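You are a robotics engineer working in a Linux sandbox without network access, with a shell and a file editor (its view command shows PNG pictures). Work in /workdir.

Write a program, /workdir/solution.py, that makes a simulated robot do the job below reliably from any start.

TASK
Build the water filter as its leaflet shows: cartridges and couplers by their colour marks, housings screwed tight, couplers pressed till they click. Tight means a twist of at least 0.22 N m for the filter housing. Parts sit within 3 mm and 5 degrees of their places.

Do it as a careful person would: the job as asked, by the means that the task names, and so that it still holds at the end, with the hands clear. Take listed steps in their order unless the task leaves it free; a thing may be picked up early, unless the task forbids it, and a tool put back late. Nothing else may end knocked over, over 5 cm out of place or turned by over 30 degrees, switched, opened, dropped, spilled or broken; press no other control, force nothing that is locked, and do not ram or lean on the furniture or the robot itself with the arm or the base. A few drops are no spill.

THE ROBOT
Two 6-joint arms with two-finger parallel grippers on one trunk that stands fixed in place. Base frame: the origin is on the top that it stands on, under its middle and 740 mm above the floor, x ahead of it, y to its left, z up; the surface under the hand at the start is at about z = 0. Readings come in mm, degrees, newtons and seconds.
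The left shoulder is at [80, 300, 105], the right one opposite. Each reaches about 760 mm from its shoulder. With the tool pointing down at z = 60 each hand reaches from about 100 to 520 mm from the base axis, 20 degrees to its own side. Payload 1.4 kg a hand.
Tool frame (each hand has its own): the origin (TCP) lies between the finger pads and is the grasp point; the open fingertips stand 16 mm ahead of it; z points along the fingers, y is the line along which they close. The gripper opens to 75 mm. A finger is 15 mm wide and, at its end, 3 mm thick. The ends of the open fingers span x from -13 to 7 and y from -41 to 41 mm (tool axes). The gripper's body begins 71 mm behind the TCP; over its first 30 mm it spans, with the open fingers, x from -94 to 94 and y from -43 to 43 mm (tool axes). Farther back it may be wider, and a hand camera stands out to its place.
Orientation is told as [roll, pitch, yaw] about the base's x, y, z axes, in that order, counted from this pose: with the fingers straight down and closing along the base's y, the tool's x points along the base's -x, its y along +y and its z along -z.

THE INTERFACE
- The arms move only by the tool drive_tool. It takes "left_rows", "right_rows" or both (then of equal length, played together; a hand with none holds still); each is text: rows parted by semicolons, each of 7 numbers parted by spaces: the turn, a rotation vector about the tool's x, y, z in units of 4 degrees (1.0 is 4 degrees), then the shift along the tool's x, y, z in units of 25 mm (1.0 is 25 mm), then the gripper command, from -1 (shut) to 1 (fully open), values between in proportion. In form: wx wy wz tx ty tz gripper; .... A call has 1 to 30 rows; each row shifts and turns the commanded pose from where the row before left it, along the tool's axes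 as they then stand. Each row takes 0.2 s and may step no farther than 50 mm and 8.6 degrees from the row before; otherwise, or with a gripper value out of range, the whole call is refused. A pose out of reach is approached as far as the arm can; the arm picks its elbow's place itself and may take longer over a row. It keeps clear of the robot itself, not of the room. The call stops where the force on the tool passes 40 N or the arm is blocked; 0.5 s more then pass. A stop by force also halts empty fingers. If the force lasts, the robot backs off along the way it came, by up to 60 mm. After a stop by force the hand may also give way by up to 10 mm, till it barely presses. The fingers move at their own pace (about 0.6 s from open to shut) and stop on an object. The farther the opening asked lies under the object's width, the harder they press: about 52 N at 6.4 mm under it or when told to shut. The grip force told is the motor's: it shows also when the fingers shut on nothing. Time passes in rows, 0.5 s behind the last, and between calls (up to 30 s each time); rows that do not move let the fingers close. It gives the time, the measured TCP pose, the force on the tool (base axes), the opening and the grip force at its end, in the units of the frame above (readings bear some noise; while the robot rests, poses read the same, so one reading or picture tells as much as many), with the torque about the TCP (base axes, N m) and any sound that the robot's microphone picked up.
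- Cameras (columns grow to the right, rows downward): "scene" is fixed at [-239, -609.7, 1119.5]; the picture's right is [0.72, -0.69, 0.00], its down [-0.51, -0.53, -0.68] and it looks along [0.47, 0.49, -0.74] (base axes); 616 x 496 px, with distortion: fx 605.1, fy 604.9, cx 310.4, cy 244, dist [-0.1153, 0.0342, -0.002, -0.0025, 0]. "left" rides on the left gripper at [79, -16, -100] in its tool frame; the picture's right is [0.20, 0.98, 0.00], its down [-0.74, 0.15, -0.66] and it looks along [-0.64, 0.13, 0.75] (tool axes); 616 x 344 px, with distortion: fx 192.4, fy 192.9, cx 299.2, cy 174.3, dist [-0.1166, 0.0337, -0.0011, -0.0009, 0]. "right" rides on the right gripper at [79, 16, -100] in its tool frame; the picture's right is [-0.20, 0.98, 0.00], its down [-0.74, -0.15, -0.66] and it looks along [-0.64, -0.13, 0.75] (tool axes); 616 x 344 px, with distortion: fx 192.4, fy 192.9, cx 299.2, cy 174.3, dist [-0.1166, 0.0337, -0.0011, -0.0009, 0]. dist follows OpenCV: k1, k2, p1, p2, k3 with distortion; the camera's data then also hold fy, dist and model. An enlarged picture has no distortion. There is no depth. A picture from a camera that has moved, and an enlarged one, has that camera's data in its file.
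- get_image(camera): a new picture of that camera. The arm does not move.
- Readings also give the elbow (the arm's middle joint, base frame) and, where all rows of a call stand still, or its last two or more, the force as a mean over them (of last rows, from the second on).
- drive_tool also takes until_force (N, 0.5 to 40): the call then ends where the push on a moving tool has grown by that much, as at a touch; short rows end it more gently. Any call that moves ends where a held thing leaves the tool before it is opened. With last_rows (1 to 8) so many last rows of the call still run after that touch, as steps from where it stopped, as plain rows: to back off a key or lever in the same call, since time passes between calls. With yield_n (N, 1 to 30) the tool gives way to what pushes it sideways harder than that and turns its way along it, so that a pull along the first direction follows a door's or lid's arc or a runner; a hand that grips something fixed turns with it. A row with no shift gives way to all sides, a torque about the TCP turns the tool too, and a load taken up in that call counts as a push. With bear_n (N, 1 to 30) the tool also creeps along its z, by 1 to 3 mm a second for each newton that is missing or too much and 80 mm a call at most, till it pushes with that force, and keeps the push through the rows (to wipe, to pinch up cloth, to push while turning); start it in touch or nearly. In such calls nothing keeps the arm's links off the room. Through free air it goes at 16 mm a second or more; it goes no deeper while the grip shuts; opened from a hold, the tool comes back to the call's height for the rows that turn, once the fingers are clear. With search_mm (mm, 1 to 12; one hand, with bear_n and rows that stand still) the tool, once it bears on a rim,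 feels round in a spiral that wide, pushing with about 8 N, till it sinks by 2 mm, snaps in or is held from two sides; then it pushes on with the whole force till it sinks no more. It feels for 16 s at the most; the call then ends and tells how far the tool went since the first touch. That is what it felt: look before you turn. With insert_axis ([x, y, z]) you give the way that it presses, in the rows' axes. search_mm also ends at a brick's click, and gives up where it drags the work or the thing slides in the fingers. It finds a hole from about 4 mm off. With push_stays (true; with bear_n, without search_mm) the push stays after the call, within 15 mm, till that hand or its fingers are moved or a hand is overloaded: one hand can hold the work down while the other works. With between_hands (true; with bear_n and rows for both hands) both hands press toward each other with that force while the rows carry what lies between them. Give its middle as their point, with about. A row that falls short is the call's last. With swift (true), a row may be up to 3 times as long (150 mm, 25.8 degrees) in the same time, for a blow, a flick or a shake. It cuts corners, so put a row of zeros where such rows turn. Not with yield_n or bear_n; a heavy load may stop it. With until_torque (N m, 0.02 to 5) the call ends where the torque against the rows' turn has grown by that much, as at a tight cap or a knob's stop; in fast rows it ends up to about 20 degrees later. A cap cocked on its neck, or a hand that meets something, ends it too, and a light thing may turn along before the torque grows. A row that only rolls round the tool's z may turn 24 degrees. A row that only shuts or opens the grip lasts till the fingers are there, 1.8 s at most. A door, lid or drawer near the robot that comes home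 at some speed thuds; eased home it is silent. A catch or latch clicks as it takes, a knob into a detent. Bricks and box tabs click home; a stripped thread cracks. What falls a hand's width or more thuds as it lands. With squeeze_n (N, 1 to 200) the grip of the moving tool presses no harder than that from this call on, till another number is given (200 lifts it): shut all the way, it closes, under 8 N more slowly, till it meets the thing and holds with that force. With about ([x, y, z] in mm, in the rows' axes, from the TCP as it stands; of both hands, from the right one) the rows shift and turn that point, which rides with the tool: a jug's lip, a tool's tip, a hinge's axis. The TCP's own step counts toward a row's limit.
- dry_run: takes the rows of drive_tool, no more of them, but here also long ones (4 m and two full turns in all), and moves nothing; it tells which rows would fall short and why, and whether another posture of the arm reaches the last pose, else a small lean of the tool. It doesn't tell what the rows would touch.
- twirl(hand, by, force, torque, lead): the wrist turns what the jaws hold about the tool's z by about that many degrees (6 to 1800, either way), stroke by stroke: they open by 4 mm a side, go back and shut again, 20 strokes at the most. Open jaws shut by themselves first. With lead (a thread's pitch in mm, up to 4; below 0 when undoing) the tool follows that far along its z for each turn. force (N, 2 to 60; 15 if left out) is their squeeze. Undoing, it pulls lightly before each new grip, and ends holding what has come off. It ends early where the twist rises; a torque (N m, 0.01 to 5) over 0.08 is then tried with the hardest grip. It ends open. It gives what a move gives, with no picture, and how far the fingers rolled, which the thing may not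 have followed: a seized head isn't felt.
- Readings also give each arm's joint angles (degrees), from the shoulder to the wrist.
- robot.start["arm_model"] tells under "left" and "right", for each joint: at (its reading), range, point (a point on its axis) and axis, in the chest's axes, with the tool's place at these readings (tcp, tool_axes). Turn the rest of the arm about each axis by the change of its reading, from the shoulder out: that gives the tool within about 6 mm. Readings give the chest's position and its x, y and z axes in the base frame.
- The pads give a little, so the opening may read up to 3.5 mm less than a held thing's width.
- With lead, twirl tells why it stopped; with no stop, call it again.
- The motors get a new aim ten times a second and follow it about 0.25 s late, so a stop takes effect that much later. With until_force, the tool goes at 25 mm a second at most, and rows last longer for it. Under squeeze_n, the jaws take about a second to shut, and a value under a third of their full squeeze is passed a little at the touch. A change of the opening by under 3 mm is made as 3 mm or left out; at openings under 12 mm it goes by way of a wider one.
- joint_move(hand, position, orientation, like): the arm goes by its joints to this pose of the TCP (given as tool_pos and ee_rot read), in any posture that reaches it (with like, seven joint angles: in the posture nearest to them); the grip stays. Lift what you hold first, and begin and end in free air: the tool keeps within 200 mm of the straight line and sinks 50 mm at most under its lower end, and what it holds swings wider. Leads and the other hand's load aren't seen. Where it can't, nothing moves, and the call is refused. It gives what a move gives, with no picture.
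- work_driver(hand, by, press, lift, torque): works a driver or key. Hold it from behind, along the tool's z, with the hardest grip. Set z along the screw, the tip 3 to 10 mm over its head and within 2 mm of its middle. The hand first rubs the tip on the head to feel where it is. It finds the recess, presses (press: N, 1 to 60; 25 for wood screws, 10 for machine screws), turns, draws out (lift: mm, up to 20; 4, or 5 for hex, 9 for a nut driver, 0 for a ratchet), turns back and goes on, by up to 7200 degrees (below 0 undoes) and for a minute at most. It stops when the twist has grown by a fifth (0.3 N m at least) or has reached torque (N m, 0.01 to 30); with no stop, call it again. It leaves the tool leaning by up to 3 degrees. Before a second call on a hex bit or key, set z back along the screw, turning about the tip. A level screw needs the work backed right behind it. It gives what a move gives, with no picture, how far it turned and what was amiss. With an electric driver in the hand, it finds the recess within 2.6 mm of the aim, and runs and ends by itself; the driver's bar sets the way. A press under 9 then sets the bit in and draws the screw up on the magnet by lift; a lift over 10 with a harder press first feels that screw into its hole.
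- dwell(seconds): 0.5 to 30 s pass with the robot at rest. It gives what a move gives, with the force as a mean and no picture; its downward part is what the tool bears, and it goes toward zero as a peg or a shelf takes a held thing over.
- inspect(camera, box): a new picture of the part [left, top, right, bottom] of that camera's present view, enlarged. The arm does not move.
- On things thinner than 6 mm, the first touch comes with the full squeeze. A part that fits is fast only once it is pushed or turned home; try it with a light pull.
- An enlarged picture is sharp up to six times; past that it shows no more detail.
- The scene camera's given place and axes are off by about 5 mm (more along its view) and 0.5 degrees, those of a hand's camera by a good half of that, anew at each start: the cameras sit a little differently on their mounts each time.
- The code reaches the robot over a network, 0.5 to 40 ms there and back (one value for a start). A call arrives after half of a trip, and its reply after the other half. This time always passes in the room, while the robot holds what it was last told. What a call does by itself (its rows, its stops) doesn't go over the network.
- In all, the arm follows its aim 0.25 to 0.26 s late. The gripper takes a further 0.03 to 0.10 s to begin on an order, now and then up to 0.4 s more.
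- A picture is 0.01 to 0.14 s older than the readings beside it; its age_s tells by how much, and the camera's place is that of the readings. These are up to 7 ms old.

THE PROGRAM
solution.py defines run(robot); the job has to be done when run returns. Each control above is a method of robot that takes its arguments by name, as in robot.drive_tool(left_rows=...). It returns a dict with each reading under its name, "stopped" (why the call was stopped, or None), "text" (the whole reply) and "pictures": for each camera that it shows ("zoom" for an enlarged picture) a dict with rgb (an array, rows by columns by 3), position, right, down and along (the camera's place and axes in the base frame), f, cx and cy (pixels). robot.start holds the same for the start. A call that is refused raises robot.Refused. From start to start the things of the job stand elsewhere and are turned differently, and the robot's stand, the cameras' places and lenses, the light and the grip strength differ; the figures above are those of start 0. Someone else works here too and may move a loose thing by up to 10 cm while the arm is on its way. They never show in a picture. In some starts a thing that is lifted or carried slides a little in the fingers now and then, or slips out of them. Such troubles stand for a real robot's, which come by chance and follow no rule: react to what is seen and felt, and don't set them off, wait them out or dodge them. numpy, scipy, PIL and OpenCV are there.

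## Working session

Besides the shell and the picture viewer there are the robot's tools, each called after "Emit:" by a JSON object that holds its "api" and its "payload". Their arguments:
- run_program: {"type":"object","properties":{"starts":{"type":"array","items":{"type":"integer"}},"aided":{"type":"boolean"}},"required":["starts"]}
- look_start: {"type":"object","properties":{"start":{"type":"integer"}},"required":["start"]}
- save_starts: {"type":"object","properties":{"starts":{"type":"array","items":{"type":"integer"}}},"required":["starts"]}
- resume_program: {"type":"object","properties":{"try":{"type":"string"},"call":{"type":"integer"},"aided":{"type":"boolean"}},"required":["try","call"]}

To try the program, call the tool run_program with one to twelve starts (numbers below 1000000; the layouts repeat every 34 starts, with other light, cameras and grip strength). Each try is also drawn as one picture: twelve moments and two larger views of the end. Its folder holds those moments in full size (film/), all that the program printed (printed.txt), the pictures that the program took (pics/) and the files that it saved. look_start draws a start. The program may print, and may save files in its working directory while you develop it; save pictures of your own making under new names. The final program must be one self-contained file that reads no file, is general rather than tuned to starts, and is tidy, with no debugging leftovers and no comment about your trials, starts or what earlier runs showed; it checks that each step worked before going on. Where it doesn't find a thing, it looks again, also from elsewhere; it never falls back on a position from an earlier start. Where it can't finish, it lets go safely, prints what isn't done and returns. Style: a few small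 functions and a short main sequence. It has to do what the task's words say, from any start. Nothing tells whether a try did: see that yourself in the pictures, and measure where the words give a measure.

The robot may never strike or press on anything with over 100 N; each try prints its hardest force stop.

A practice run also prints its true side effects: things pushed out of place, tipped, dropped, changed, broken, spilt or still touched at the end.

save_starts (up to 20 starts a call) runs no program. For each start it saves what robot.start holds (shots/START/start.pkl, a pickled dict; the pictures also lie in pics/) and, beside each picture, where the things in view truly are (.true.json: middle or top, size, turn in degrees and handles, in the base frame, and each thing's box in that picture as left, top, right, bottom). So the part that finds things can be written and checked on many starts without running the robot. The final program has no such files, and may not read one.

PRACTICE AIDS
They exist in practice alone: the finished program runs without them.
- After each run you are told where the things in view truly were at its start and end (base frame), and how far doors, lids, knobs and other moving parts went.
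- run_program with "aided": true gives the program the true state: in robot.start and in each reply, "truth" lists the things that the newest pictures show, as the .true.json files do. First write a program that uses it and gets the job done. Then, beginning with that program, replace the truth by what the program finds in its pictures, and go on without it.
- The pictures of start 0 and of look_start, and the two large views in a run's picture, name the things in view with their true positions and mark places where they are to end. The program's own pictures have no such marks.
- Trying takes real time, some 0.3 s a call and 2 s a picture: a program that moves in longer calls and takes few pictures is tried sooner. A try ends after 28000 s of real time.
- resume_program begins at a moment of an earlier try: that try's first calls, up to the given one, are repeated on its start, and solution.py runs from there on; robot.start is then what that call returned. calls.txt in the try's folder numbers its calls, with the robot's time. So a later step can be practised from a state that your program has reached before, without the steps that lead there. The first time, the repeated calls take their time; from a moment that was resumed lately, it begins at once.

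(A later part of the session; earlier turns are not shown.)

```bash
cd /workdir; cat src/5_bench.py
```

```text
# --------------------------------------------------------------- the bench

LIKELY, FAINT = 0.27, 0.19                      # scores of a fit: for what is expected, and the least
PARKS = np.array([(swing, tip, 40, 25 - tip, 90, 0) for swing, tip in
                  ((-45, -5), (-45, 15), (-90, -5), (-140, -5), (-140, 15), (-140, 30))], float)
GROUND = np.mgrid[30:700:10, -640:760:10, 20:21].reshape(3, -1).T.astype(float)


class Bench:
    """What is known of the things on the table, and how the arms get about among them."""

    def __init__(self, robot):
        self.robot, self.scene, self.random = robot, Camera(robot, 'scene'), np.random.default_rng(0)
        self.arms = [Arm(robot, 'left', 1), Arm(robot, 'right', -1)]
        self.base, self.board, self.fittings = make_base(), make_board(), make_fittings()
        self.leaflet, self.stand, self.parts = make_leaflet(), make_stand(), make_parts()
        self.marks = np.zeros((3, 3))           # how much the mark at each neck looks like each cartridge
        self.just_seen = None                   # a part that a hand has just seen from close by
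        self.upset = False                      # something has gone wrong, and the hands are not yet clear

    def things(self, *but):
        """All that is on the table, where it was last seen."""
        held = [arm.held for arm in self.arms]
        return [t for t in (self.base, self.board, self.fittings, self.leaflet, self.stand, *self.parts)
                if t.T is not None and t not in but and t not in held]

    def seated(self):
        return [part for part in self.parts if part.seat is not None]

    def loose(self):
        return [part for part in self.parts if part.seat is None]

    def missing(self):
        return [part for part in self.parts if part.lost]

    def assembly(self):
        """The base with what sits on it, as one thing."""
        tubes = [type(s)(s.z0 + z, s.z1 + z, s.outer, None if part.kind == 'ring' else s.colour, s.inner, x, y)
                 for part in self.seated() for x, y, z in [part.seat[:3, 3]] for s in part.solids]
        return Thing('base', self.base.solids + tubes, self.base.T)

    def move_base(self, T):
        self.base.T = T
        for part in self.seated():
            part.T = T @ part.seat

    def floor(self, point):
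        """The height of what a part would lie on."""
        for thing, top in ((self.base, BASE_TOP), (self.fittings, REST_TOP), (self.board, BOARD_TOP)):
            if thing.distance(np.array([[*point[:2], top - 2]]))[0] < 0:
                return top
        return 0

    def grounded(self, part, eye):
        """A part moved along the line of sight till it rests on what is under it."""
        sunk = self.floor(part.centre) - part.T[2, 3] if part.upright else max(
            self.floor(point) + s.outer - point[2] for s in part.solids for point in [apply(part.T, s.points.mean(0))])
        return part.at(along_sight(part.T, eye, sunk if abs(sunk) < 11 or part.cloud[:, 2].min() < -3 else 0))

    def clearance(self, arm, balls, *but, limit=40):
        """The least gap, up to a limit, between each set of balls and its surroundings."""
        centres, radii = balls[..., :3].reshape(-1, 3), balls[..., 3].ravel()
        gaps = np.minimum(centres[:, 2] - radii, limit)
        near = np.tile(np.arange(balls.shape[-2]) < balls.shape[-2] - UPPER_ARM, len(radii) // balls.shape[-2])
        for thing in [*self.things(*but), *(other.body for other in self.arms if arm not in (other, None))]:
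            low, high = thing.bounds
            outside = np.maximum(low - centres, centres - high).max(1)
            close = np.flatnonzero((outside - radii < gaps) & (near | (thing is not self.stand)))
            gaps[close] = np.minimum(gaps[close], thing.distance(centres[close]) - radii[close])
        hand, shoulder = balls[..., :-WHOLE_ARM, None, :], balls[..., None, -UPPER_ARM:-2, :]
        own = norm(hand[..., :3] - shoulder[..., :3], axis=-1) - hand[..., 3] - shoulder[..., 3]
        return np.minimum(gaps.reshape(balls.shape[:-1]).min(-1), own.min((-1, -2)))

    def travel(self, arm, goal):
        """Takes an arm to joint angles on a way that keeps clear of everything."""
        if leeway(goal) < 0:
            raise Trouble(f'out of reach of the {arm.name} arm')
        if arm.parked:
            arm.swing(ALOFT)
            arm.parked = False
        ends = self.clearance(arm, arm.balls(np.array([arm.q, goal]), arm.width, True))
        t = np.linspace(0, 1, 28)
        wanted = np.minimum(28, np.minimum(ends[0] + 150 * t, ends[1] + 150 * (1 - t)))
        curve = np.array([(1 - t) ** 3, 3 * t * (1 - t) ** 2, 3 * t * t * (1 - t), t ** 3]).T
        knots, best = np.linspace(arm.q, goal, 4)[None], (np.inf, None)
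        for scatter in (0, 12, 20, 20, 10, 30, 10, 5):
            if scatter:
                knots = np.repeat(best[1][None], 40, 0)
                knots[:, 1:3] += scatter * (self.random.normal(size=(40, 2, 6)) - (0, 0.3, 0.2, 0, 0, 0))
            paths = curve @ knots
            lack = np.maximum(wanted - self.clearance(arm, arm.balls(paths, arm.width, True)), 0).max(1)
            lack += 1000 * (leeway(paths).min(1) < min(3, leeway(arm.q), leeway(goal)) - 0.01)
            costs = lack + 0.02 * norm(np.diff(paths, axis=1), axis=2).sum(1)
            if costs.min() < best[0]:
                best = costs.min(), knots[costs.argmin()], lack[costs.argmin()]
            if best[2] < 3:
                break
        if best[2] > 16:
            raise Trouble(f'no free way for the {arm.name} arm')
        arm.lag = (arm.lag + (-FRICTION, FRICTION)) / 2
        arm.sweep(curve @ best[1])

    def park(self, arm, elsewhere=False):
        """Swings an arm aside, to where it hides the least from the scene camera."""
        watch = np.mgrid[150:600:30, -450:560:30, 30:31].reshape(3, -1).T
        if elsewhere or not arm.parked:
            goal = min((q for q in PARKS if abs(q[0] - arm.q[0]) > 20 or not arm.parked),
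                       key=lambda q: Balls(arm.balls(q, OPEN)).hides(watch, self.scene.T[:3, 3]).sum())
            if not arm.parked:
                self.travel(arm, ALOFT)
            arm.swing(goal)
            arm.parked = True

    def make_way(self, arm):
        self.park(self.arms[arm is self.arms[0]])

    def vantages(self, arm, points):
        """Joint angles with the hand high up and its camera on the points."""
        q = self.random.uniform((-50, -25, 45, -20, 45, -100), (100, 45, 140, 84, 140, 100), (20000, 6))
        eyes = arm.pose(q) @ arm.mount
        good = arm.camera.covers(points, eyes).all(-1) & (leeway(q) > 8)
        good &= norm(eyes[:, :3, 3] - points.mean(0), axis=1) < 430
        good &= moved(inv(eyes), np.r_[points.mean(0), 0][None])[:, 0, 1] < -40       # clear of the fingers
        q = q[good][:1500]
        q = q[(arm.balls(q, OPEN)[:, :-UPPER_ARM] @ (0, 0, 1, -1)).min(1, initial=999) > 175]
        return q[self.clearance(arm, arm.balls(q, OPEN), limit=45) >= 45] if len(q) else q

    def look(self, points, margin, arm=None):
        """A view from a hand's camera, or from the scene camera."""
        if arm:
            return arm.look(points, margin)
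        return self.scene.look(points, margin, [other.body for other in self.arms])

    def outlooks(self, patches, margin=110):
        """Looks at patches of the table from one place after another; yields views and whose they are."""
        for elsewhere in (False, True):
            for arm in self.arms:
                self.park(arm, elsewhere)
            yield [self.look(patch, margin) for patch in patches], None
        for arm in self.arms:
            for patch in patches:
                if patch[:, 1].mean() * arm.side > -120 and len(q := self.vantages(arm, patch)):
                    arm.width = OPEN
                    self.travel(arm, q[norm(q - arm.q, axis=1).argmin()])
                    yield [self.look(patch, margin, arm)], arm
            self.park(arm)

    def find_board(self):
        """Finds the board, and levels the scene camera by it."""
        guess = self.board.at(shift(365, 40) @ turn(z=-90))
        guesses = [guess.at(guess.T @ shift(x) @ turn(z=a)) for x in range(-220, 221, 20) for a in (-2, 0, 2)]
        for (view,), arm in self.outlooks([guess.cloud]):
            board, score = search(view, guesses, 55, tries=8, spread=(30, 30, 8, 0.005, 0.005, 3))
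            if score > LIKELY and not arm:
                break
        else:
            raise Trouble('the board is not in sight')
        self.scene.gain = self.scene.gain * colour_gain(view.rgb)
        self.board.T = self.fittings.T = shift(*board.T[:2, 3]) @ turn(z=heading(board.T))
        self.scene.fix = self.board.T @ inv(board.T) @ self.scene.fix
        guess = self.leaflet.at(self.board.T @ shift(0, 176))
        self.leaflet.T = search(self.look(guess.cloud, 50), [guess], 60, spread=(30, 30, 0.5, 0.1, 0.1, 2))[0].T

    def find_base(self):
        middle, whole, others = self.board.T @ shift(0, 35, BASE_TOP), self.assembly(), self.things(self.base, *self.seated())
        guesses = [whole.at(middle @ turn(z=a + end)) for a in range(-32, 33, 4) for end in (0, 180)]
        for (view,), arm in self.outlooks([guesses[16].cloud]):
            base, _ = search(view, guesses, 150, others)
            base, score = search(self.look(base.cloud, 15, arm), [base], 15, others)
            if score > 1.5 * LIKELY:
                T = along_sight(base.T, view.eye, BASE_TOP - base.T[2, 3])
                return self.move_base(shift(*T[:3, 3]) @ turn(z=heading(T)))
        raise Trouble('the filter base is not in sight')

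    def read_marks(self, view, T):
        """Adds what a view shows of the colour marks on the base."""
        points = apply(T, [(x, -39, 0.2) for x in NECKS])
        rgb = view.sample(points, cv2.blur(view.rgb, (3, 3)))
        hidden = np.any([thing.hides(points, view.eye) for thing in (self.base.at(T), *view.screens)], axis=0)
        seen = view.shows(view.project(points)) & ~hidden
        self.marks += seen[:, None] * np.array([likeness(colour, rgb) for colour in CARTRIDGES]).T

    def guesses(self, part, point):
        """The ways in which a part can rest around a point."""
        x, y, floor = point[0], point[1], self.floor(point)
        if part.kind == 'ring':
            return [standing(part, x, y, floor)]
        turns = range(0, 180 if part.kind == 'cartridge' else 360, 15)
        return [standing(part, x, y, floor)] + [lying(part, x, y, floor, angle) for angle in turns]

    def hints(self, view, part):
        """Places where a view has the part's colour without a known reason; for a thin ring, places all over."""
        if part.kind == 'ring':
            points = np.vstack([apply(self.board.T, [(x, -105, REST_TOP) for x in RESTS]), GROUND[(GROUND % 60 == 0)[:, :2].all(1)]])
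            yield from points[view.shows(view.project(points))]
            return
        blur = 6 * view.f * max(-view.T[2, 2], 0.3) / view.eye[2]
        like = cv2.GaussianBlur(likeness(part.colour, view.rgb), (0, 0), blur)
        values = view.sample(GROUND, like) * view.shows(view.project(GROUND))
        for thing in [*self.things(part, self.board, self.base), *view.screens]:
            some = np.flatnonzero(values > 0.08)
            values[some] *= ~thing.hides(GROUND[some] + (GROUND[some] - view.eye) / 50, view.eye)
        for _ in range(7):
            if values.max() > 0.08:
                yield (point := GROUND[values.argmax()])
                values[norm(GROUND - point, axis=1) < 55] = 0

    def overlaps(self, thing, part):
        """Would a part there be inside the leaflet, or be another one that is known already?"""
        twins = [other for other in self.parts if other is not part and other.kind == part.kind and not other.lost]
        return self.leaflet.distance(thing.centre[None])[0] < 0 or any(
            other.distance(thing.centre[None])[0] < 0.5 * part.radius for other in twins)

    def close_look(self, part, guess, arm=None, reach=15):
        """The best fit of a part near a guess, and its score."""
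        view, others = self.look(guess.cloud, reach + 5, arm), self.things(part)
        found, score = search(view, [guess], reach, others)
        if score < part.sure + 0.1 and part.seat is None:
            other, better = search(view, self.guesses(part, guess.centre), reach + 25, others)
            if better > max(score + 0.05, part.sure):
                found, score = other, better
        found = found.at(aligned(found.T, guess.T))
        return found if arm else self.grounded(found, view.eye), 0 if self.overlaps(found, part) else score

    def confirm(self, part, arm=None, least=LIKELY):
        """Looks closely at where a part should be; notes its pose, or that it is gone."""
        found, score = self.close_look(part, part, arm, 10 if arm else 15)
        part.lost = score < least
        part.T = part.T if part.lost else found.T
        return not part.lost

    def seek(self, views, parts, arm, sure):
        """Looks for parts of one kind and colour all over some views; a find needs a score over sure."""
        part, fits, close = parts[0], [], []
        for view in views:
            for point in self.hints(view, part):
                found, score = search(view, self.guesses(part, point), part.length / 2 + 35, self.things(), 3)
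                if score > sure / 2 and (part.kind != 'cartridge' or filling(view, found) > 0.25):
                    fits.append((found, score))
        for found, _ in sorted(fits, key=lambda fitted: -fitted[1]):
            fresh = all(norm(found.centre - other.centre) > 15 for other, _ in close) and not self.overlaps(found, part)
            if fresh and len(close) < len(parts) + 2:
                close.append(self.close_look(part, found, arm))
        for found, score in sorted(close, key=lambda fitted: -fitted[1]):
            if parts and score > sure and not self.overlaps(found, parts[0]):
                part = parts.pop(0)
                part.T, part.lost = found.T, False

    def survey(self, wanted, setbacks=0):
        """Looks for the parts whose places are not known, till the wanted ones are found.

        The longer these have been sought, the fainter they may show."""
        y = self.board.centre[1]
        patches = [box((x - 50, x + 50), (y + side - 50, y + side + 50), (0, 40)).points
                   for x, side in ((450, -330), (450, 330), (220, -330), (220, 330), (250, 0))]
        for views, arm in self.outlooks(patches, 180):
            for part in self.missing():
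                part.T = None
            for name in sorted({part.name for part in self.missing()}):
                parts = [part for part in self.missing() if part.name == name]
                ease = 0.07 * min(setbacks, 4) * (parts[0] in wanted)
                self.seek(views, parts, arm, parts[0].sure * (1 - ease))
            if not any(part.lost for part in wanted):
                break

    def refresh(self):
        """Checks by the scene camera that the loose parts have stayed in their places."""
        bodies, known, self.just_seen = [arm.body for arm in self.arms], self.just_seen, None
        for part in self.loose():
            if not part.lost and part is not known and self.scene.covers(part.cloud).all():
                hidden = np.any([thing.hides(part.cloud, self.scene.T[:3, 3]) for thing in (*bodies, *self.things(part))], axis=0)
                if hidden.mean() < 0.2:
                    self.confirm(part)

    def calibrate(self, arm):
        """Learns an arm's errors from its views of the base, and where its fingers are."""
        self.make_way(arm)
        arm.errors, arm.lens = np.zeros((4, 6)), np.eye(4)
        q = self.vantages(arm, self.base.cloud[::9])
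        chosen, samples, fingers = [q[norm(q[:, 4:] - (90, 0), axis=1).argmin()]], [], []
        for _ in range(13):
            self.travel(arm, chosen[-1])
            view = arm.look(self.base.cloud, 15 if len(samples) > 2 else 50)
            guesses = [self.base.at(self.base.T @ turn(z=a)) for a in ((0,) if len(samples) > 2 else (-5, 0, 5))]
            base, score = search(view, guesses, 25 if len(samples) > 2 else 80,
                                 self.things(self.base, self.board, self.fittings), spread=(30, 30, 20, 4, 4, 6))
            if score > LIKELY:
                samples.append((arm.q, arm.play, inv(arm.T @ arm.lens) @ base.T))
                arm.adjust(samples, self.base.T)
                self.read_marks(view, base.T)
            if len(fingers) < 3:
                fingers.append(arm.finger_offset())
            if len(samples) == 9:
                break
            chosen.append(q[cdist(q, chosen).min(1).argmax()])
        arm.lens = shift(*-np.median(fingers, axis=0))
        if len(samples) < 6 or arm.adjust(samples, self.base.T) > 3:
            raise Trouble(f'the {arm.name} arm could not be calibrated')
```

```bash
cd /workdir; cat src/6_plan.py
```

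```text
# ---------------------------------------------------------------- planning

# Where a part is gripped: how high on its axis, how far aside, its width there, how far ahead of the TCP; a cost.
GRIPS = {'ring': [(1.5, aside, 4, pad, cost) for aside in (26.75, -26.75) for pad, cost in ((12, 0), (14.5, 1.5))],
         'cartridge': [(82, 0, 37, 3, 0), (58, 0, 37, 3, 0.3)],
         'housing': [(119, 0, 37, 8, 0.6), (93, 0, 57, 3, 0), (66, 0, 57, 3, 0.2), (30, 0, 57, 3, 3)],
         'coupler': [(45, 0, 11, 10, 0), (14, 0, 25, 8, 5)]}
RISE = {'ring': 25, 'cartridge': 40, 'housing': 115, 'coupler': 40}       # clears what it is put over
SPINS = hinge(2, np.arange(0, 360, 15))
RIM = np.array([(x, y, 0, 0) for x in range(-168, 169, 24) for y in range(-48, 49, 24) if abs(x) == 168 or abs(y) == 48])
Move = collections.namedtuple('Move', 'cost part arm grasp start ends seating')


class Grasp:
    """A way of holding a part: the tool's pose in the part's axes, up to a spin about its axis."""

    def __init__(self, height, aside, width, pad, cost, tilt, opening=None):
        self.T = shift(0, aside, height) @ turn(y=-tilt) @ DOWN @ shift(1, 0, -pad)
        self.aside, self.width, self.cost, self.tilt = aside, width, cost, tilt
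        self.dip = around((0, aside, 0), turn(x=8 * np.sign(aside)))        # a ring goes on with its far side first
        self.opening = opening or (14 if aside else min(width + 18, OPEN))


def grasps_of(part, arm, bias=0):
    """The grasps in which only the pads touch the part; bias is added to their tilts."""
    tilts = np.arange(-20, 41, 10) if part.kind == 'ring' else np.arange(-140, 141, 10)
    model, found = part.at(np.eye(4)), []
    for grasp in (Grasp(*grip, tilt) for grip in GRIPS[part.kind] for tilt in tilts + bias):
        balls = moved(grasp.T, np.vstack([finger_balls(grasp.width + 7), arm.palm]))
        if grasp.aside or (model.distance(balls[:, :3]) > balls[:, 3]).all():
            found.append(grasp)
    return found


def blindness(arm, part, grasp):
    """A cost for how badly the hand's camera sees the lower end of a part that is held so."""
    eye = grasp.T @ arm.mount
    _, down, along = apply(inv(eye), (0, 0, -10))
    steep = np.clip((np.degrees(np.arctan2(-down, along)) - 25) / 4, 0, 6)
    flat = np.clip((35 - eye[2, 3]) / 20, 0, 4)
    end_on = np.clip((part.radius + 45 - abs(eye[0, 3])) / 10, 0, 5) * (part.kind != 'ring')
    covered = make_fingers(grasp.width).hides(apply(inv(grasp.T), part.points), arm.mount[:3, 3]).mean()
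    return steep + flat + end_on + np.clip(30 * (covered - 0.27), 0, 5) + abs(grasp.tilt) / 100


def screening(bench, arm, part, tools, targets):
    """A cost for other things that stand between the hand's camera and what it has to see."""
    eyes = (backed(tools, 25) @ arm.mount)[:, :3, 3]
    points = (targets + np.linspace(0.25, 0.85, 5)[:, None, None] * (eyes - targets)).reshape(-1, 3)
    gaps = [np.where(thing.distance(targets) > 0, thing.distance(points).reshape(5, -1).min(0), np.inf)
            for thing in bench.things(part) if thing.cloud[:, 2].max() > 80]
    return np.clip((8 - np.min(gaps, axis=0)) / 3, 0, 5)


def base_blindness(bench, arm, part, grasp, tools):
    """A cost for how little of the base's rim the hand's camera sees past the fingers and the held part."""
    heights = np.array([shift(z=25), shift(z=RISE[part.kind] - 15)])
    points = moved(inv(heights[:, None] @ tools) @ bench.base.T, RIM)[..., :3].reshape(-1, 3)
    seen = arm.camera.covers(points, arm.mount)
    for screen in (make_fingers(grasp.width), part.at(inv(grasp.T))):
        seen[seen] = ~screen.hides(points[seen], arm.mount[:3, 3])
    return np.clip(25 * (0.4 - seen.reshape(2, len(tools), -1).mean(2).min(0)), 0, 8)


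def cramp(arm, q):
    """A cost for a tightly folded arm, and for postures in which something went wrong before."""
    q = np.nan_to_num(q)
    return np.clip((q[..., 2] - 132) / 8, 0, None) + sum(5 * np.exp(-norm(q - bad, axis=-1) ** 2 / 35 ** 2) for bad in arm.awkward)


def backed(T, distance):
    """Tool poses drawn back and up, the way in which open fingers leave a part."""
    way = (0, 0, 1) - T[..., :3, 1] * T[..., 2:3, 1] - 0.7 * T[..., :3, 2]
    T = T.copy()
    T[..., :3, 3] += distance * unit(way)
    return T


def raised(T, height):
    return shift(z=height) @ T


def rate(bench, arm, part, grasps, poses, seating=False):
    """The cost of each grasp on the part in each pose; infinite where it cannot be done."""
    tools = poses[:, None] @ np.array([grasp.dip @ grasp.T if seating else grasp.T for grasp in grasps])
    q = arm.solve(np.array([tools, backed(tools, 25), backed(tools, 60), raised(tools, RISE[part.kind] if seating else 40)]))
    room, costs = leeway(q).min(0), np.full(tools.shape[:2], np.inf)
    possible = (room > 3) & (tools[..., 2, 2] < 0.1) & (abs(tools[..., 2, 1]) < 0.55)
    for opening in {grasp.opening for grasp in grasps}:
        chosen = possible & [grasp.opening == opening for grasp in grasps]
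        if chosen.any():
            balls = arm.balls(q[:3, chosen], opening)
            balls[1:, ..., 3] += 2
            gaps = bench.clearance(None, balls, part, limit=25).min(0)
            costs[chosen] = np.where(gaps > -2, 4 * np.exp(-gaps.clip(-2) / 4), np.inf)
    if (possible := np.isfinite(costs)).any():
        targets = np.broadcast_to(raised(poses, 12)[:, None], tools.shape) if seating else tools
        costs[possible] += screening(bench, arm, part, tools[possible], targets[possible][:, :3, 3])
    for g in np.flatnonzero(possible.any(0)) if seating else ():
        costs[:, g] += base_blindness(bench, arm, part, grasps[g], tools[:, g])
    return costs + 3 * np.exp(-room / 5) + cramp(arm, q[0]) + 2 * abs(tools[..., 2, 1]) + [grasp.cost for grasp in grasps]


def free_spots(bench, part):
    """Level places with room around them, well apart, and out of the way of the parts that come first."""
    points = np.mgrid[200:520:15, -440:480:15, 0:1].reshape(3, -1).T.astype(float)
    on_board = np.array([bench.board.distance(points + (*way[:2], 8)) < 0 for way in (part.radius + 12) * circle(8)])
    points[:, 2] = BOARD_TOP * on_board[0]
    sooner = [other for other in bench.loose() if KINDS.index(other.kind) < KINDS.index(part.kind)]
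    room = np.min([thing.distance(points + (0, 0, 3)) - 70 * (thing in sooner)
                   for thing in bench.things(part, bench.board)], axis=0)
    room = np.where(on_board.all(0) == on_board.any(0), room.clip(None, 80), 0)
    room -= abs(points[:, 1] - bench.board.centre[1]) / 30
    spots = []
    while len(spots) < 12 and room.max() > part.radius + 8:
        spots.append(points[room.argmax()])
        room[norm(points - spots[-1], axis=1) < 75] = 0
    return spots


def rolling_room(bench, part):
    """How far a part can roll before it leaves the board; the edge toward the robot counts as farther off."""
    if part.upright or bench.floor(part.centre) != BOARD_TOP:
        return np.inf
    ways = np.r_[-150:150:3]
    points = (part.centre + np.outer(ways, unit(np.cross(part.T[:3, 2], (0, 0, 1))))) * (1, 1, 0) + (0, 0, BOARD_TOP - 1)
    return (abs(ways) + 30 * (points[:, 0] < bench.board.centre[0] - 150))[bench.board.distance(points) > 0].min(initial=150)


def resting_states(bench, part):
    """Ways to put a part down for a new grip, each as its possible poses."""
    states = []
    for x, y, floor in free_spots(bench, part):
        states.append(standing(part, x, y, floor).T @ SPINS[::2])
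        for laid in (lying(part, x, y, floor, angle) for angle in range(0, 360, 45) if part.kind != 'ring'):
            axis = apply(laid.T, np.linspace((0, 0, 0), (0, 0, part.length), 6))
            level = all(bench.floor(point) == floor for point in axis)
            room = min(thing.distance(axis).min() for thing in bench.things(part, bench.board))
            if level and room > part.radius + 10 and rolling_room(bench, laid) > 3 * part.radius:
                states.append(laid.T @ SPINS[::12])
    return states


def plan(bench, part, seat, chance, direct=True):
    """The next move of a part toward its seat; chance is how much the choice may stray from the best."""
    stray = (chance > 0) * bench.random.uniform(-5, 5, 2)
    grasps = grasps_of(part, bench.arms[0], stray[0])
    flips = [np.eye(4), shift(z=part.length) @ turn(y=180)][:1 + (part.kind == 'cartridge' and not part.upright)]
    where = bench.grounded(part, part.T[:3, 3] + (0, 0, 1)).T
    starts, ends = np.vstack([where @ flip @ turn(z=stray[1]) @ SPINS for flip in flips]), seat @ SPINS

    def table(poses, seating=False):
        costs = np.stack([rate(bench, arm, part, grasps, poses, seating) for arm in bench.arms], 1)
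        return costs + chance * bench.random.random(costs.shape[1:])

    picks = table(starts) + [[0.3 * arm.parked] for arm in bench.arms]
    puts = table(ends, True) + [blindness(bench.arms[0], part, grasp) for grasp in grasps]
    onward, targets = puts.min(0), [(ends, puts + (0 if direct else np.inf))]
    if (picks.min(0) + targets[0][1].min(0)).min() > 6 and (states := resting_states(bench, part)):
        tables = np.split(table(np.vstack(states)), np.cumsum([len(state) for state in states])[:-1])
        best = np.array([t.min(0) for t in tables])
        for _ in range(2):
            values = (best + onward).min((1, 2)) + 3
            onward = np.minimum(onward, (best + values[:, None, None]).min(0))
        targets += [(state, t + value) for state, t, value in zip(states, tables, values)]
    totals = picks.min(0) + np.array([costs.min(0) for _, costs in targets])
    t, a, g = np.unravel_index(totals.argmin(), totals.shape)
    return Move(totals.min(), part, bench.arms[a], grasps[g], starts[picks[:, a, g].argmin()], targets[t][0], t == 0)


def best_pose(bench, arm, poses, seating=False):
    """The best of some poses for the held part; the arm must also reach it as the part really sits in the hand."""
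    costs = rate(bench, arm, arm.held, [arm.grasp], poses, seating)[:, 0]
    tools = poses @ (arm.grasp.dip if seating else np.eye(4)) @ inv(arm.hold)
    room = leeway(arm.solve(np.array([tools, raised(tools, RISE[arm.held.kind] if seating else 40)]))).min(0)
    return cheapest(zip(np.where(room > 1, costs + 3 * np.exp(-room / 5), np.inf), poses),
                    f'the {arm.held.name} cannot be put there as it is held')[1]



def plan_strokes(bench, housing, chance):
    """An arm and a grasp for a housing's knob, the housing's pose at a stroke's start, and the stroke's angle."""
    grasps, options = [Grasp(123, 0, 37, 8.5, tilt / 100, tilt, 56) for tilt in (30, 40, 50)], []
    for arm in bench.arms:
        costs = rate(bench, arm, housing, grasps, housing.T @ SPINS)
        for count in (4, 6, 7):
            worst = np.max([np.roll(costs, k, axis=0) for k in range(count + 1)], axis=0)
            worst += chance * bench.random.random(worst.shape)
            spin, g = np.unravel_index(worst.argmin(), worst.shape)
            options.append((worst.min() - 0.4 * count + 0.3 * arm.parked, arm, grasps[g], housing.T @ SPINS[spin], 15 * count))
    return cheapest(options, f'no way to turn the {housing.name}')[1:]


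def plan_press(bench, coupler, chance):
    """An arm, a grasp and the coupler's pose for a push that runs nearly through the wrist."""
    grasps, poses, options = [Grasp(45, 0, 11, 9, 0, tilt) for tilt in range(0, 41, 5)], coupler.T @ SPINS, []
    for arm in bench.arms:
        costs = rate(bench, arm, coupler, grasps, poses) + 2 * chance * bench.random.random((len(poses), 1))
        for i, g in np.argwhere(np.isfinite(costs)):
            strain = 5 * norm(arm.yielding(arm.solve(poses[i] @ grasps[g].T))[3:])
            options.append((costs[i, g] + strain + 0.3 * arm.parked, arm, grasps[g], poses[i]))
    return cheapest(options, f'no way to press the {coupler.name}')[1:]


def plan_pinch(bench, ring, seat):
    """An arm, a grasp and the seat's pose for one finger in the neck and one outside of a ring that hangs on it."""
    x, y, _ = apply(inv(seat) @ ring.T, (0, 0, 30))        # it leans toward its low side
    inner, outer, options = 13, ring.radius + norm((ring.T - seat)[:2, 3]) + 6, []
    for arm, side in itertools.product(bench.arms, (1, -1)):
        grasps = [Grasp(-0.5, side * (inner + outer) / 2, 8, 14.5, abs(tilt) / 20, tilt, outer - inner) for tilt in range(-20, 41, 10)]
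        for askew in (-20, -10, 0, 10, 20):
            where = seat @ turn(z=np.degrees(np.arctan2(y, x)) - 90 * side + askew)
            costs = rate(bench, arm, ring, grasps, raised(where, 22)[None])[0] + abs(askew) / 10
            options += [(cost, arm, grasp, where) for cost, grasp in zip(costs, grasps)]
    return cheapest(options, 'no way to reach the ring')[1:]


def cheapest(options, complaint):
    best = min(options, key=lambda option: option[0], default=[np.inf])
    if not np.isfinite(best[0]):
        raise Trouble(complaint)
    return best
```

```bash
cd /workdir; cat src/7_moves.py src/8_job.py
```

```text
# ------------------------------------------------------- taking and putting

SQUEEZE = {'ring': 10, 'cartridge': 25, 'housing': 30, 'coupler': 40}
# Heights above the base: at which a part meets what it goes over, at which it is let go, at which it then rests.
MOUTH = {'ring': 14.5, 'cartridge': 19, 'housing': 12, 'coupler': 23}
LET_GO = {'ring': 14.5, 'cartridge': 0, 'housing': 9, 'coupler': 5}
REST = {'ring': 0, 'cartridge': 0, 'housing': 9, 'coupler': 5}
PITCH, TURNS, SCREWED = 3, 720, 3       # the housing's thread, the degrees that it runs, its height when tight
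TIGHT = 0.42                            # N m over what free turning reads; 0.22 are asked for


def fit_base(bench, view):
    """The base's pose as a view has it."""
    others = bench.things(bench.base, bench.board, bench.fittings, *bench.seated())
    whole, spread = bench.assembly(), (8, 8, 5, 1, 1, 2)
    starts = search(view, [whole], 12, others, spread=spread)[0], fit(view, whole, spread, others)[0]
    base, score = max((fit(view, start.at(start.T @ shift(x)), spread, others, (4, 3, 2, 2))
                       for start in starts for x in (-3.5, 0, 3.5)), key=lambda found: found[1])
    if score < LIKELY:
        raise Trouble('the base is no longer in its place')
    return base.T


def see_base(bench, view):
    """The base's pose as a hand's camera sees it, which holds for that hand's posture."""
    T = fit_base(bench, view)
    bench.move_base(around(bench.base.T[:3, 3], twist(gap(bench.base.T, T) * (1, 1, 0, 0, 0, 1))) @ bench.base.T)
    return T


def see_held(arm, view=None):
    """Measures how the held part sits between the fingers; it may have slid or swung along the pads."""
    view = (view or arm.look(apply(arm.T @ arm.hold, arm.held.points), 15)).within(arm.T)
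    part, meant = arm.held.at(arm.hold), inv(arm.grasp.T)
    square = around(meant[:3, 3], twist(gap(meant, arm.hold) * (1, 0, 1, 0, 1, 0))) @ meant
    kept, score = fit(view, part, (1, 1, 1, 0.3, 0.1, 0.3), (), (3, 2, 2))
    fits = [(kept, score + 0.04)]
    for T in (square, square @ shift(z=-7), square @ shift(z=7), turn(y=-10) @ square, turn(y=10) @ square):
        coarse, _ = fit(view, part.at(T), (5, 0.02, 5, 0.02, 8, 0.02), (), (12, 9, 7, 5, 3), 0.7)
        fits.append(fit(view, coarse, (2, 1, 2, 1, 2, 1)))
    found, score = max(fits, key=lambda fitted: fitted[1])
    if score < FAINT or arm.opening < EMPTY:
        raise Trouble(f'the {part.name} is not seen in the hand')
    arm.hold = aligned(found.T, arm.hold)
    return found, score



def approach(bench, arm, part, grasp, where):
    """Brings the open fingers around a part that should be in the pose where."""
    bench.make_way(arm)
    part.T, arm.work, arm.width = where, part, grasp.opening
    bench.travel(arm, arm.solve(backed(where @ grasp.T, 60)))
    for distance, least in ((20, LIKELY), (0, FAINT)):
        if not bench.confirm(part, arm, least):
            raise Trouble(f'the {part.name} is no longer in its place')
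        if norm(part.centre - part.at(where).centre) > 18 or lean(part.T, where) > 12:
            bench.just_seen = part
            raise Trouble(f'the {part.name} lies elsewhere')
        arm.settle(backed(part.T @ grasp.T, distance), 1.8 + distance / 10, tries=5, height=1 if part.kind == 'ring' else 0.5)


def pick(bench, arm, part, grasp, where):
    """Grips a part and lifts it."""
    approach(bench, arm, part, grasp, where)
    arm.grip(0, SQUEEZE[part.kind])
    arm.held, arm.hold, arm.grasp, arm.source = part, inv(arm.T) @ part.T, grasp, part.T
    part.fast, part.turned, posture = False, 0, arm.q
    arm.withdraw(raised(arm.T, max(40, RISE[part.kind] * (bench.floor(part.centre) == BASE_TOP))))
    try:
        see_held(arm)
    except Trouble:
        if arm.opening < EMPTY or abs(arm.opening - grasp.width) > 4:       # else the fingers only hide it
            arm.awkward.append(posture)
            raise


def let_go(arm, opening):
    """Opens the fingers and draws them back."""
    if arm.held:
        arm.held.T, arm.held = arm.T @ arm.hold, None
    arm.grip(opening)
    arm.withdraw(backed(arm.T, 60))


def put_down(bench, arm, poses):
    """Puts the held part on the table, in one of some poses."""
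    part, where = arm.held, best_pose(bench, arm, poses)
    bench.travel(arm, arm.solve(raised(where, 40) @ inv(arm.hold)))
    with contextlib.suppress(Trouble):
        see_held(arm)
    arm.settle(raised(where, 14) @ inv(arm.hold), 2.5, tries=3)
    arm.glide(raised(where, -6) @ inv(arm.hold), 4)
    arm.relax()
    let_go(arm, arm.grasp.opening)
    bench.confirm(part, arm)



def align(bench, arm, goal, height, within=0.8):
    """Brings the held part to a height above a pose that is told in the base's axes; gives the base's pose."""
    for bound in within * np.array([1.6, 1.6, 1.6, 2, 2.5, 3.5]):
        view = arm.look(np.vstack([apply(arm.T @ arm.hold, arm.held.points), apply(bench.base.T, goal[:3, 3])]), 60)
        see_held(arm, view)
        view.screens.append(arm.held.at(arm.T @ arm.hold))
        base = see_base(bench, view)
        if arm.settle(arm.above(base @ goal @ inv(arm.hold), height), within, arm.hold[:3, 3], 5) < bound:
            return base
    raise Trouble(f'the {arm.held.name} cannot be lined up')


def hook_on(bench, arm, grasp, goal):
    """Lowers a ring's far side beside the neck and pulls it close, so that the ring can drop home."""
    out = np.array([0, -2 * np.sign(grasp.aside), 0])
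    base = align(bench, arm, goal @ shift(*out) @ grasp.dip, 9)
    arm.check(arm.dip(9.5))
    arm.settle(shift(*(base @ goal)[:3, :3] @ (-1.4 * out)) @ arm.T, 1.2, tries=2)


def slip_on(bench, arm, goal):
    """Lowers the held part over its spigot, neck or nipple till it rests."""
    kind = arm.held.kind
    if kind == 'housing':
        base = align(bench, arm, raised(goal, 88), 8, 2)
        arm.check(arm.glide(base @ raised(goal, 12) @ inv(arm.hold), 6))
    for _ in range(3):
        base = align(bench, arm, raised(goal, MOUTH[kind] - LET_GO[kind]), 7)
        arm.check(arm.dip(11))
        for height in np.linspace(MOUTH[kind] - LET_GO[kind] - 4, -8, 4)[1:]:
            arm.check(arm.glide(base @ raised(goal, height) @ inv(arm.hold), 4, give=12))
        arm.relax()
        if (inv(base @ goal) @ arm.T @ arm.hold)[2, 3] < 6:
            return
        arm.withdraw(raised(arm.T, 10))
    raise Trouble(f'the {arm.held.name} does not go on')


def sits(bench, part, seat, arm=None):
    """Looks whether a part rests in a seat, and notes its pose."""
    before, part.T, part.seat, part.lost = part.T, None, None, True
    view = bench.look(apply(bench.base.T @ seat, part.points), 60, arm)
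    view = view.within(fit_base(bench, view) @ inv(bench.base.T))
    there, others = part.at(bench.base.T @ seat), bench.things()
    guesses = [there] + [part.at(before)] * (before is not None)
    if part.kind == 'ring':
        guesses += [part.at(there.T @ spin @ shift(0, y, 6.5) @ turn(x=-15)) for spin in SPINS[::2] for y in (4, 14, 24)]
    home, score = fit(view, there, (1.5, 1.5, 0.3 if part.kind == 'ring' else 3, 0.5, 0.5, 1), others)
    found, score = max((home, score + 0.05), search(view, guesses, 8, others, 6, (8, 8, 2, 3, 3, 1)), key=lambda fitted: fitted[1])
    off, ray = found.centre - there.centre, found.centre - view.eye
    off -= ray * np.clip(off[:2] @ ray[:2] / (ray[:2] @ ray[:2]), -0.012, 0.012)       # its distance is less sure
    part.T, part.lost = found.T, score < LIKELY + 0.05
    if not part.lost and norm(off[:2]) < 3 and -8 < off[2] < 4.5 and lean(there.T, found.T) < 5:
        part.seat, part.T = seat, there.T
    return part.seat is not None


def tuck_in(bench, ring, seat):
    """Pinches the low side of a ring that hangs askew to the neck, so that its high side slips over."""
    arm, grasp, where = plan_pinch(bench, ring, bench.base.T @ seat)
    goal, arm.width = inv(bench.base.T) @ where @ grasp.T, grasp.opening
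    bench.make_way(arm)
    bench.travel(arm, arm.solve(raised(bench.base.T @ goal, 40)))
    for _ in range(2):
        arm.settle(arm.above(see_base(bench, arm.look(ring.cloud, 60)) @ goal, 22), 1.2, tries=4)
    arm.check(arm.dip(23))
    arm.grip(0, 15)
    arm.relax()
    let_go(arm, 18)
    if not sits(bench, ring, seat, arm):
        raise Trouble('the ring does not sit right')



def carry(bench, move, seat):
    """Makes a move: to the seat, or to the table for a new grip."""
    _, part, arm, grasp, start, ends, seating = move
    pick(bench, arm, part, grasp, start)
    if not seating:
        return put_down(bench, arm, ends)
    goal = inv(bench.base.T) @ best_pose(bench, arm, ends, True)
    bench.travel(arm, arm.solve(raised(bench.base.T @ goal @ grasp.dip, RISE[part.kind]) @ inv(arm.hold)))
    if part.kind == 'ring':
        hook_on(bench, arm, grasp, goal)
    else:
        slip_on(bench, arm, goal)
    let_go(arm, grasp.opening)
    if not sits(bench, part, seat, arm):
        raise Trouble(f'the {part.name} does not sit right')


def screw(bench, housing, chance):
    """Turns a housing down, stroke by stroke, till it takes the twist."""
    arm, grasp, start, span = plan_strokes(bench, housing, chance)
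    approach(bench, arm, housing, grasp, start)
    start, before, free, firm = housing.T, housing.turned, [], False

    def path(*angles):
        sunk = PITCH / 360 * (min(housing.turned, TURNS) - min(before, TURNS))
        poses = start @ shift(z=-sunk) @ hinge(2, -np.array(angles)) @ grasp.T
        return arm.solve(poses, np.sign(arm.solve(poses[-1]) - arm.q))

    def twist_felt():
        return arm.felt('ft_torque')[2] - np.median(free or 0.2)

    while housing.turned < max(before, TURNS) + 400:
        arm.grip(0, 45 if firm else 25)
        if abs(arm.opening - grasp.width) > 6:
            raise Trouble('the fingers missed the knob')
        if firm:
            for angle in range(2, 32, 2):
                arm.check(arm.follow(path(angle, angle, angle), give=15))
                if tight := twist_felt() > TIGHT:
                    break
            firm = False
        else:
            stopped = arm.follow(path(*range(5, span + 1, 5)), give=15, until_torque=0.3)
            tight, firm = False, bool(stopped) or twist_felt() > 0.2
            free += [] if firm else [arm.felt('ft_torque')[2]]
        angle = -heading(inv(start) @ arm.T @ inv(grasp.T))
        if tight and housing.turned < 0.7 * TURNS:
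            arm.follow(path(*np.linspace(angle, -10, 8)), give=15)
            raise Trouble('the housing binds before it is down')
        housing.turned += max(angle, 5)
        housing.fast = housing.turned > 180
        arm.relax()
        if tight:
            housing.seat = shift(housing.seat[0, 3], 0, SCREWED)
            return let_go(arm, grasp.opening)
        arm.grip(grasp.opening)
        arm.check(arm.follow(path(*np.linspace(angle, 0, int(abs(angle) / 7) + 3)[1:])))
        arm.resync()
        arm.settle(arm.pose(path(0)[0]), 2.5, tries=3, height=0.9)
    housing.fast, housing.turned = False, 0.7 * TURNS
    raise Trouble('the housing does not get tight')


def press(bench, coupler, chance):
    """Pushes a coupler down, harder and harder, till it clicks."""
    if coupler.fast:
        return
    arm, grasp, where = plan_press(bench, coupler, chance)
    approach(bench, arm, coupler, grasp, where)
    arm.grip(0, 50)
    q = arm.q
    for force in range(9, 49, 3):
        if coupler.fast or arm.felt('force')[2] > 37 or arm.send([q - force * arm.yielding(q)] * 3, give=30):
            break
    arm.relax()
    let_go(arm, grasp.opening)
    if not coupler.fast:
        raise Trouble(f'the {coupler.name} did not click')


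# ------------------------------------------------------------------ the job

def free_hand(bench, arm):
    """Puts down what a hand holds, and takes it out of the way."""
    if arm.parked:
        return
    arm.relax()
    if (part := arm.held) and not part.fast:
        with contextlib.suppress(Trouble):
            height = (arm.T @ arm.hold)[2, 3] - BASE_TOP - LET_GO[part.kind]
            arm.withdraw(raised(arm.T, np.clip(RISE[part.kind] - height, 10, 120)))
            if arm.opening > EMPTY:
                source = [arm.source[None]] * (bench.floor(arm.source[:3, 3]) < BASE_TOP)
                put_down(bench, arm, np.vstack(source + resting_states(bench, part)))
        if arm.held:
            arm.held, part.T, part.lost = None, None, True
            let_go(arm, arm.grasp.opening)
    elif part or bench.clearance(arm, arm.balls(arm.q[None], arm.opening))[0] < 25:
        with contextlib.suppress(Trouble):
            let_go(arm, max(arm.width, min(arm.opening + 16, OPEN)))
    bench.park(arm)



def persist(bench, step, *arguments, tries=8):
    """Tries a step till it works; after a setback the hands are freed and the base is looked for anew."""
    for setbacks in range(tries):
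        try:
            if bench.upset:
                for arm in bench.arms:
                    free_hand(bench, arm)
                if bench.base.T is not None:
                    bench.find_base()
                bench.upset = False
            return step(bench, *arguments, setbacks)
        except (Trouble, ValueError, bench.robot.Refused) as trouble:
            last, bench.upset = trouble, True
    raise Trouble(last)


def look_round(bench, _):
    bench.find_board()
    bench.find_base()
    for ring, x in zip(bench.parts, RESTS):
        ring.T = bench.board.T @ shift(x, -105, REST_TOP)
        bench.confirm(ring, least=ring.sure)
    bench.survey([])


def calibrate(bench, arm, _):
    before = bench.base.T
    bench.calibrate(arm)
    bench.find_base()
    if norm(gap(before, bench.base.T)) > 5:
        raise Trouble('the base was moved')


def examine(bench, part, seat):
    """Looks at a seat from one place after another, till it is clear how a part lies there."""
    for _, arm in bench.outlooks([apply(bench.base.T @ seat, part.points)], 60):
        with contextlib.suppress(Trouble):
            if sits(bench, part, seat, arm) or arm and not part.lost:
                return


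def secure(bench, chance):
    """A housing that lies near the board's edge would roll off at the first jolt: it is put somewhere safe."""
    lying_about = [part for part in bench.parts if part.kind == 'housing' and not part.lost]
    room, housing = min(((rolling_room(bench, part), part) for part in lying_about), key=lambda pair: pair[0], default=(np.inf, None))
    if room < 75:
        move = plan(bench, housing, bench.base.T @ shift(z=LET_GO['housing']), chance, direct=False)
        if np.isfinite(move.cost):
            carry(bench, move, None)


def install(bench, name, x, chance):
    """Gets a part of that name into its place along the base."""
    parts = [part for part in bench.parts if part.name == name]
    kind = parts[0].kind
    seat = shift(x, 0, REST[kind])

    def away(part):
        return 40 if part.T is None else norm((part.T - bench.base.T @ seat)[:2, 3])

    if chance and away(nearest := min(parts, key=away)) < 45 and (nearest.seat is None or not nearest.fast):
        examine(bench, nearest, seat)
    for _ in range(4):
        if part := next((p for p in parts if p.seat is not None and p.seat[0, 3] == x), None):
            return {'housing': screw, 'coupler': press}[kind](bench, part, chance) if kind in ('housing', 'coupler') else None
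        choice = [part for part in parts if not part.lost and away(part) < 45]
        if choice and kind == 'ring' and away(choice[0]) < 22:
            return tuck_in(bench, choice[0], seat)
        if not choice:
            bench.refresh()
            if bench.missing():
                bench.survey([part for part in parts if part.lost], chance)
            choice = [part for part in parts if part.seat is None and not part.lost]
            if any(away(part) < 45 for part in choice):
                raise Trouble(f'a {name} lies at that place already')
        moves = [plan(bench, part, bench.base.T @ shift(x, 0, LET_GO[kind]), chance) for part in choice]
        carry(bench, cheapest(moves, f'no {name} can be found and brought to its place'), seat)
    raise Trouble(f'the {name} could not be gripped so that it goes on')



def jobs_of(bench):
    """What the leaflet asks for, in its order: a part's name and its place along the base."""
    colours = max(itertools.permutations(range(3)), key=lambda order: bench.marks[range(3), order].sum())
    return ([('black ring', x) for x in NECKS] + [(f'{CARTRIDGES[c]} cartridge', x) for c, x in zip(colours, NECKS)]
            + [('white housing', x) for x in NECKS] + [(f'{colour} coupler', x) for colour, x in NIPPLES.items()])


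def work_off(bench, kind, done):
    """One step of the leaflet: all parts of a kind. A job that fails is tried again after the others."""
    for _ in range(3):
        for name, x in jobs_of(bench):
            if name.endswith(kind) and (name, x) not in done:
                try:
                    persist(bench, install, name, x, tries=6)
                    done.add((name, x))
                except Trouble as trouble:
                    last = trouble
    if any(job[0].endswith(kind) for job in set(jobs_of(bench)) - done):
        raise last


def run(robot):
    bench, done = Bench(robot), set()
    try:
        for arm in bench.arms:
            arm.rise()
        persist(bench, look_round)
        for arm in bench.arms:
            persist(bench, calibrate, arm)
        with contextlib.suppress(Trouble):
            persist(bench, secure, tries=3)
        for kind in KINDS:
            work_off(bench, kind, done)
    except (Trouble, robot.Refused) as trouble:
        print(f'Stopped: {trouble}. Not done:', ', '.join(job[0] for job in jobs_of(bench) if job not in done))
    for arm in bench.arms:
        with contextlib.suppress(Trouble, robot.Refused):
            free_hand(bench, arm)
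```

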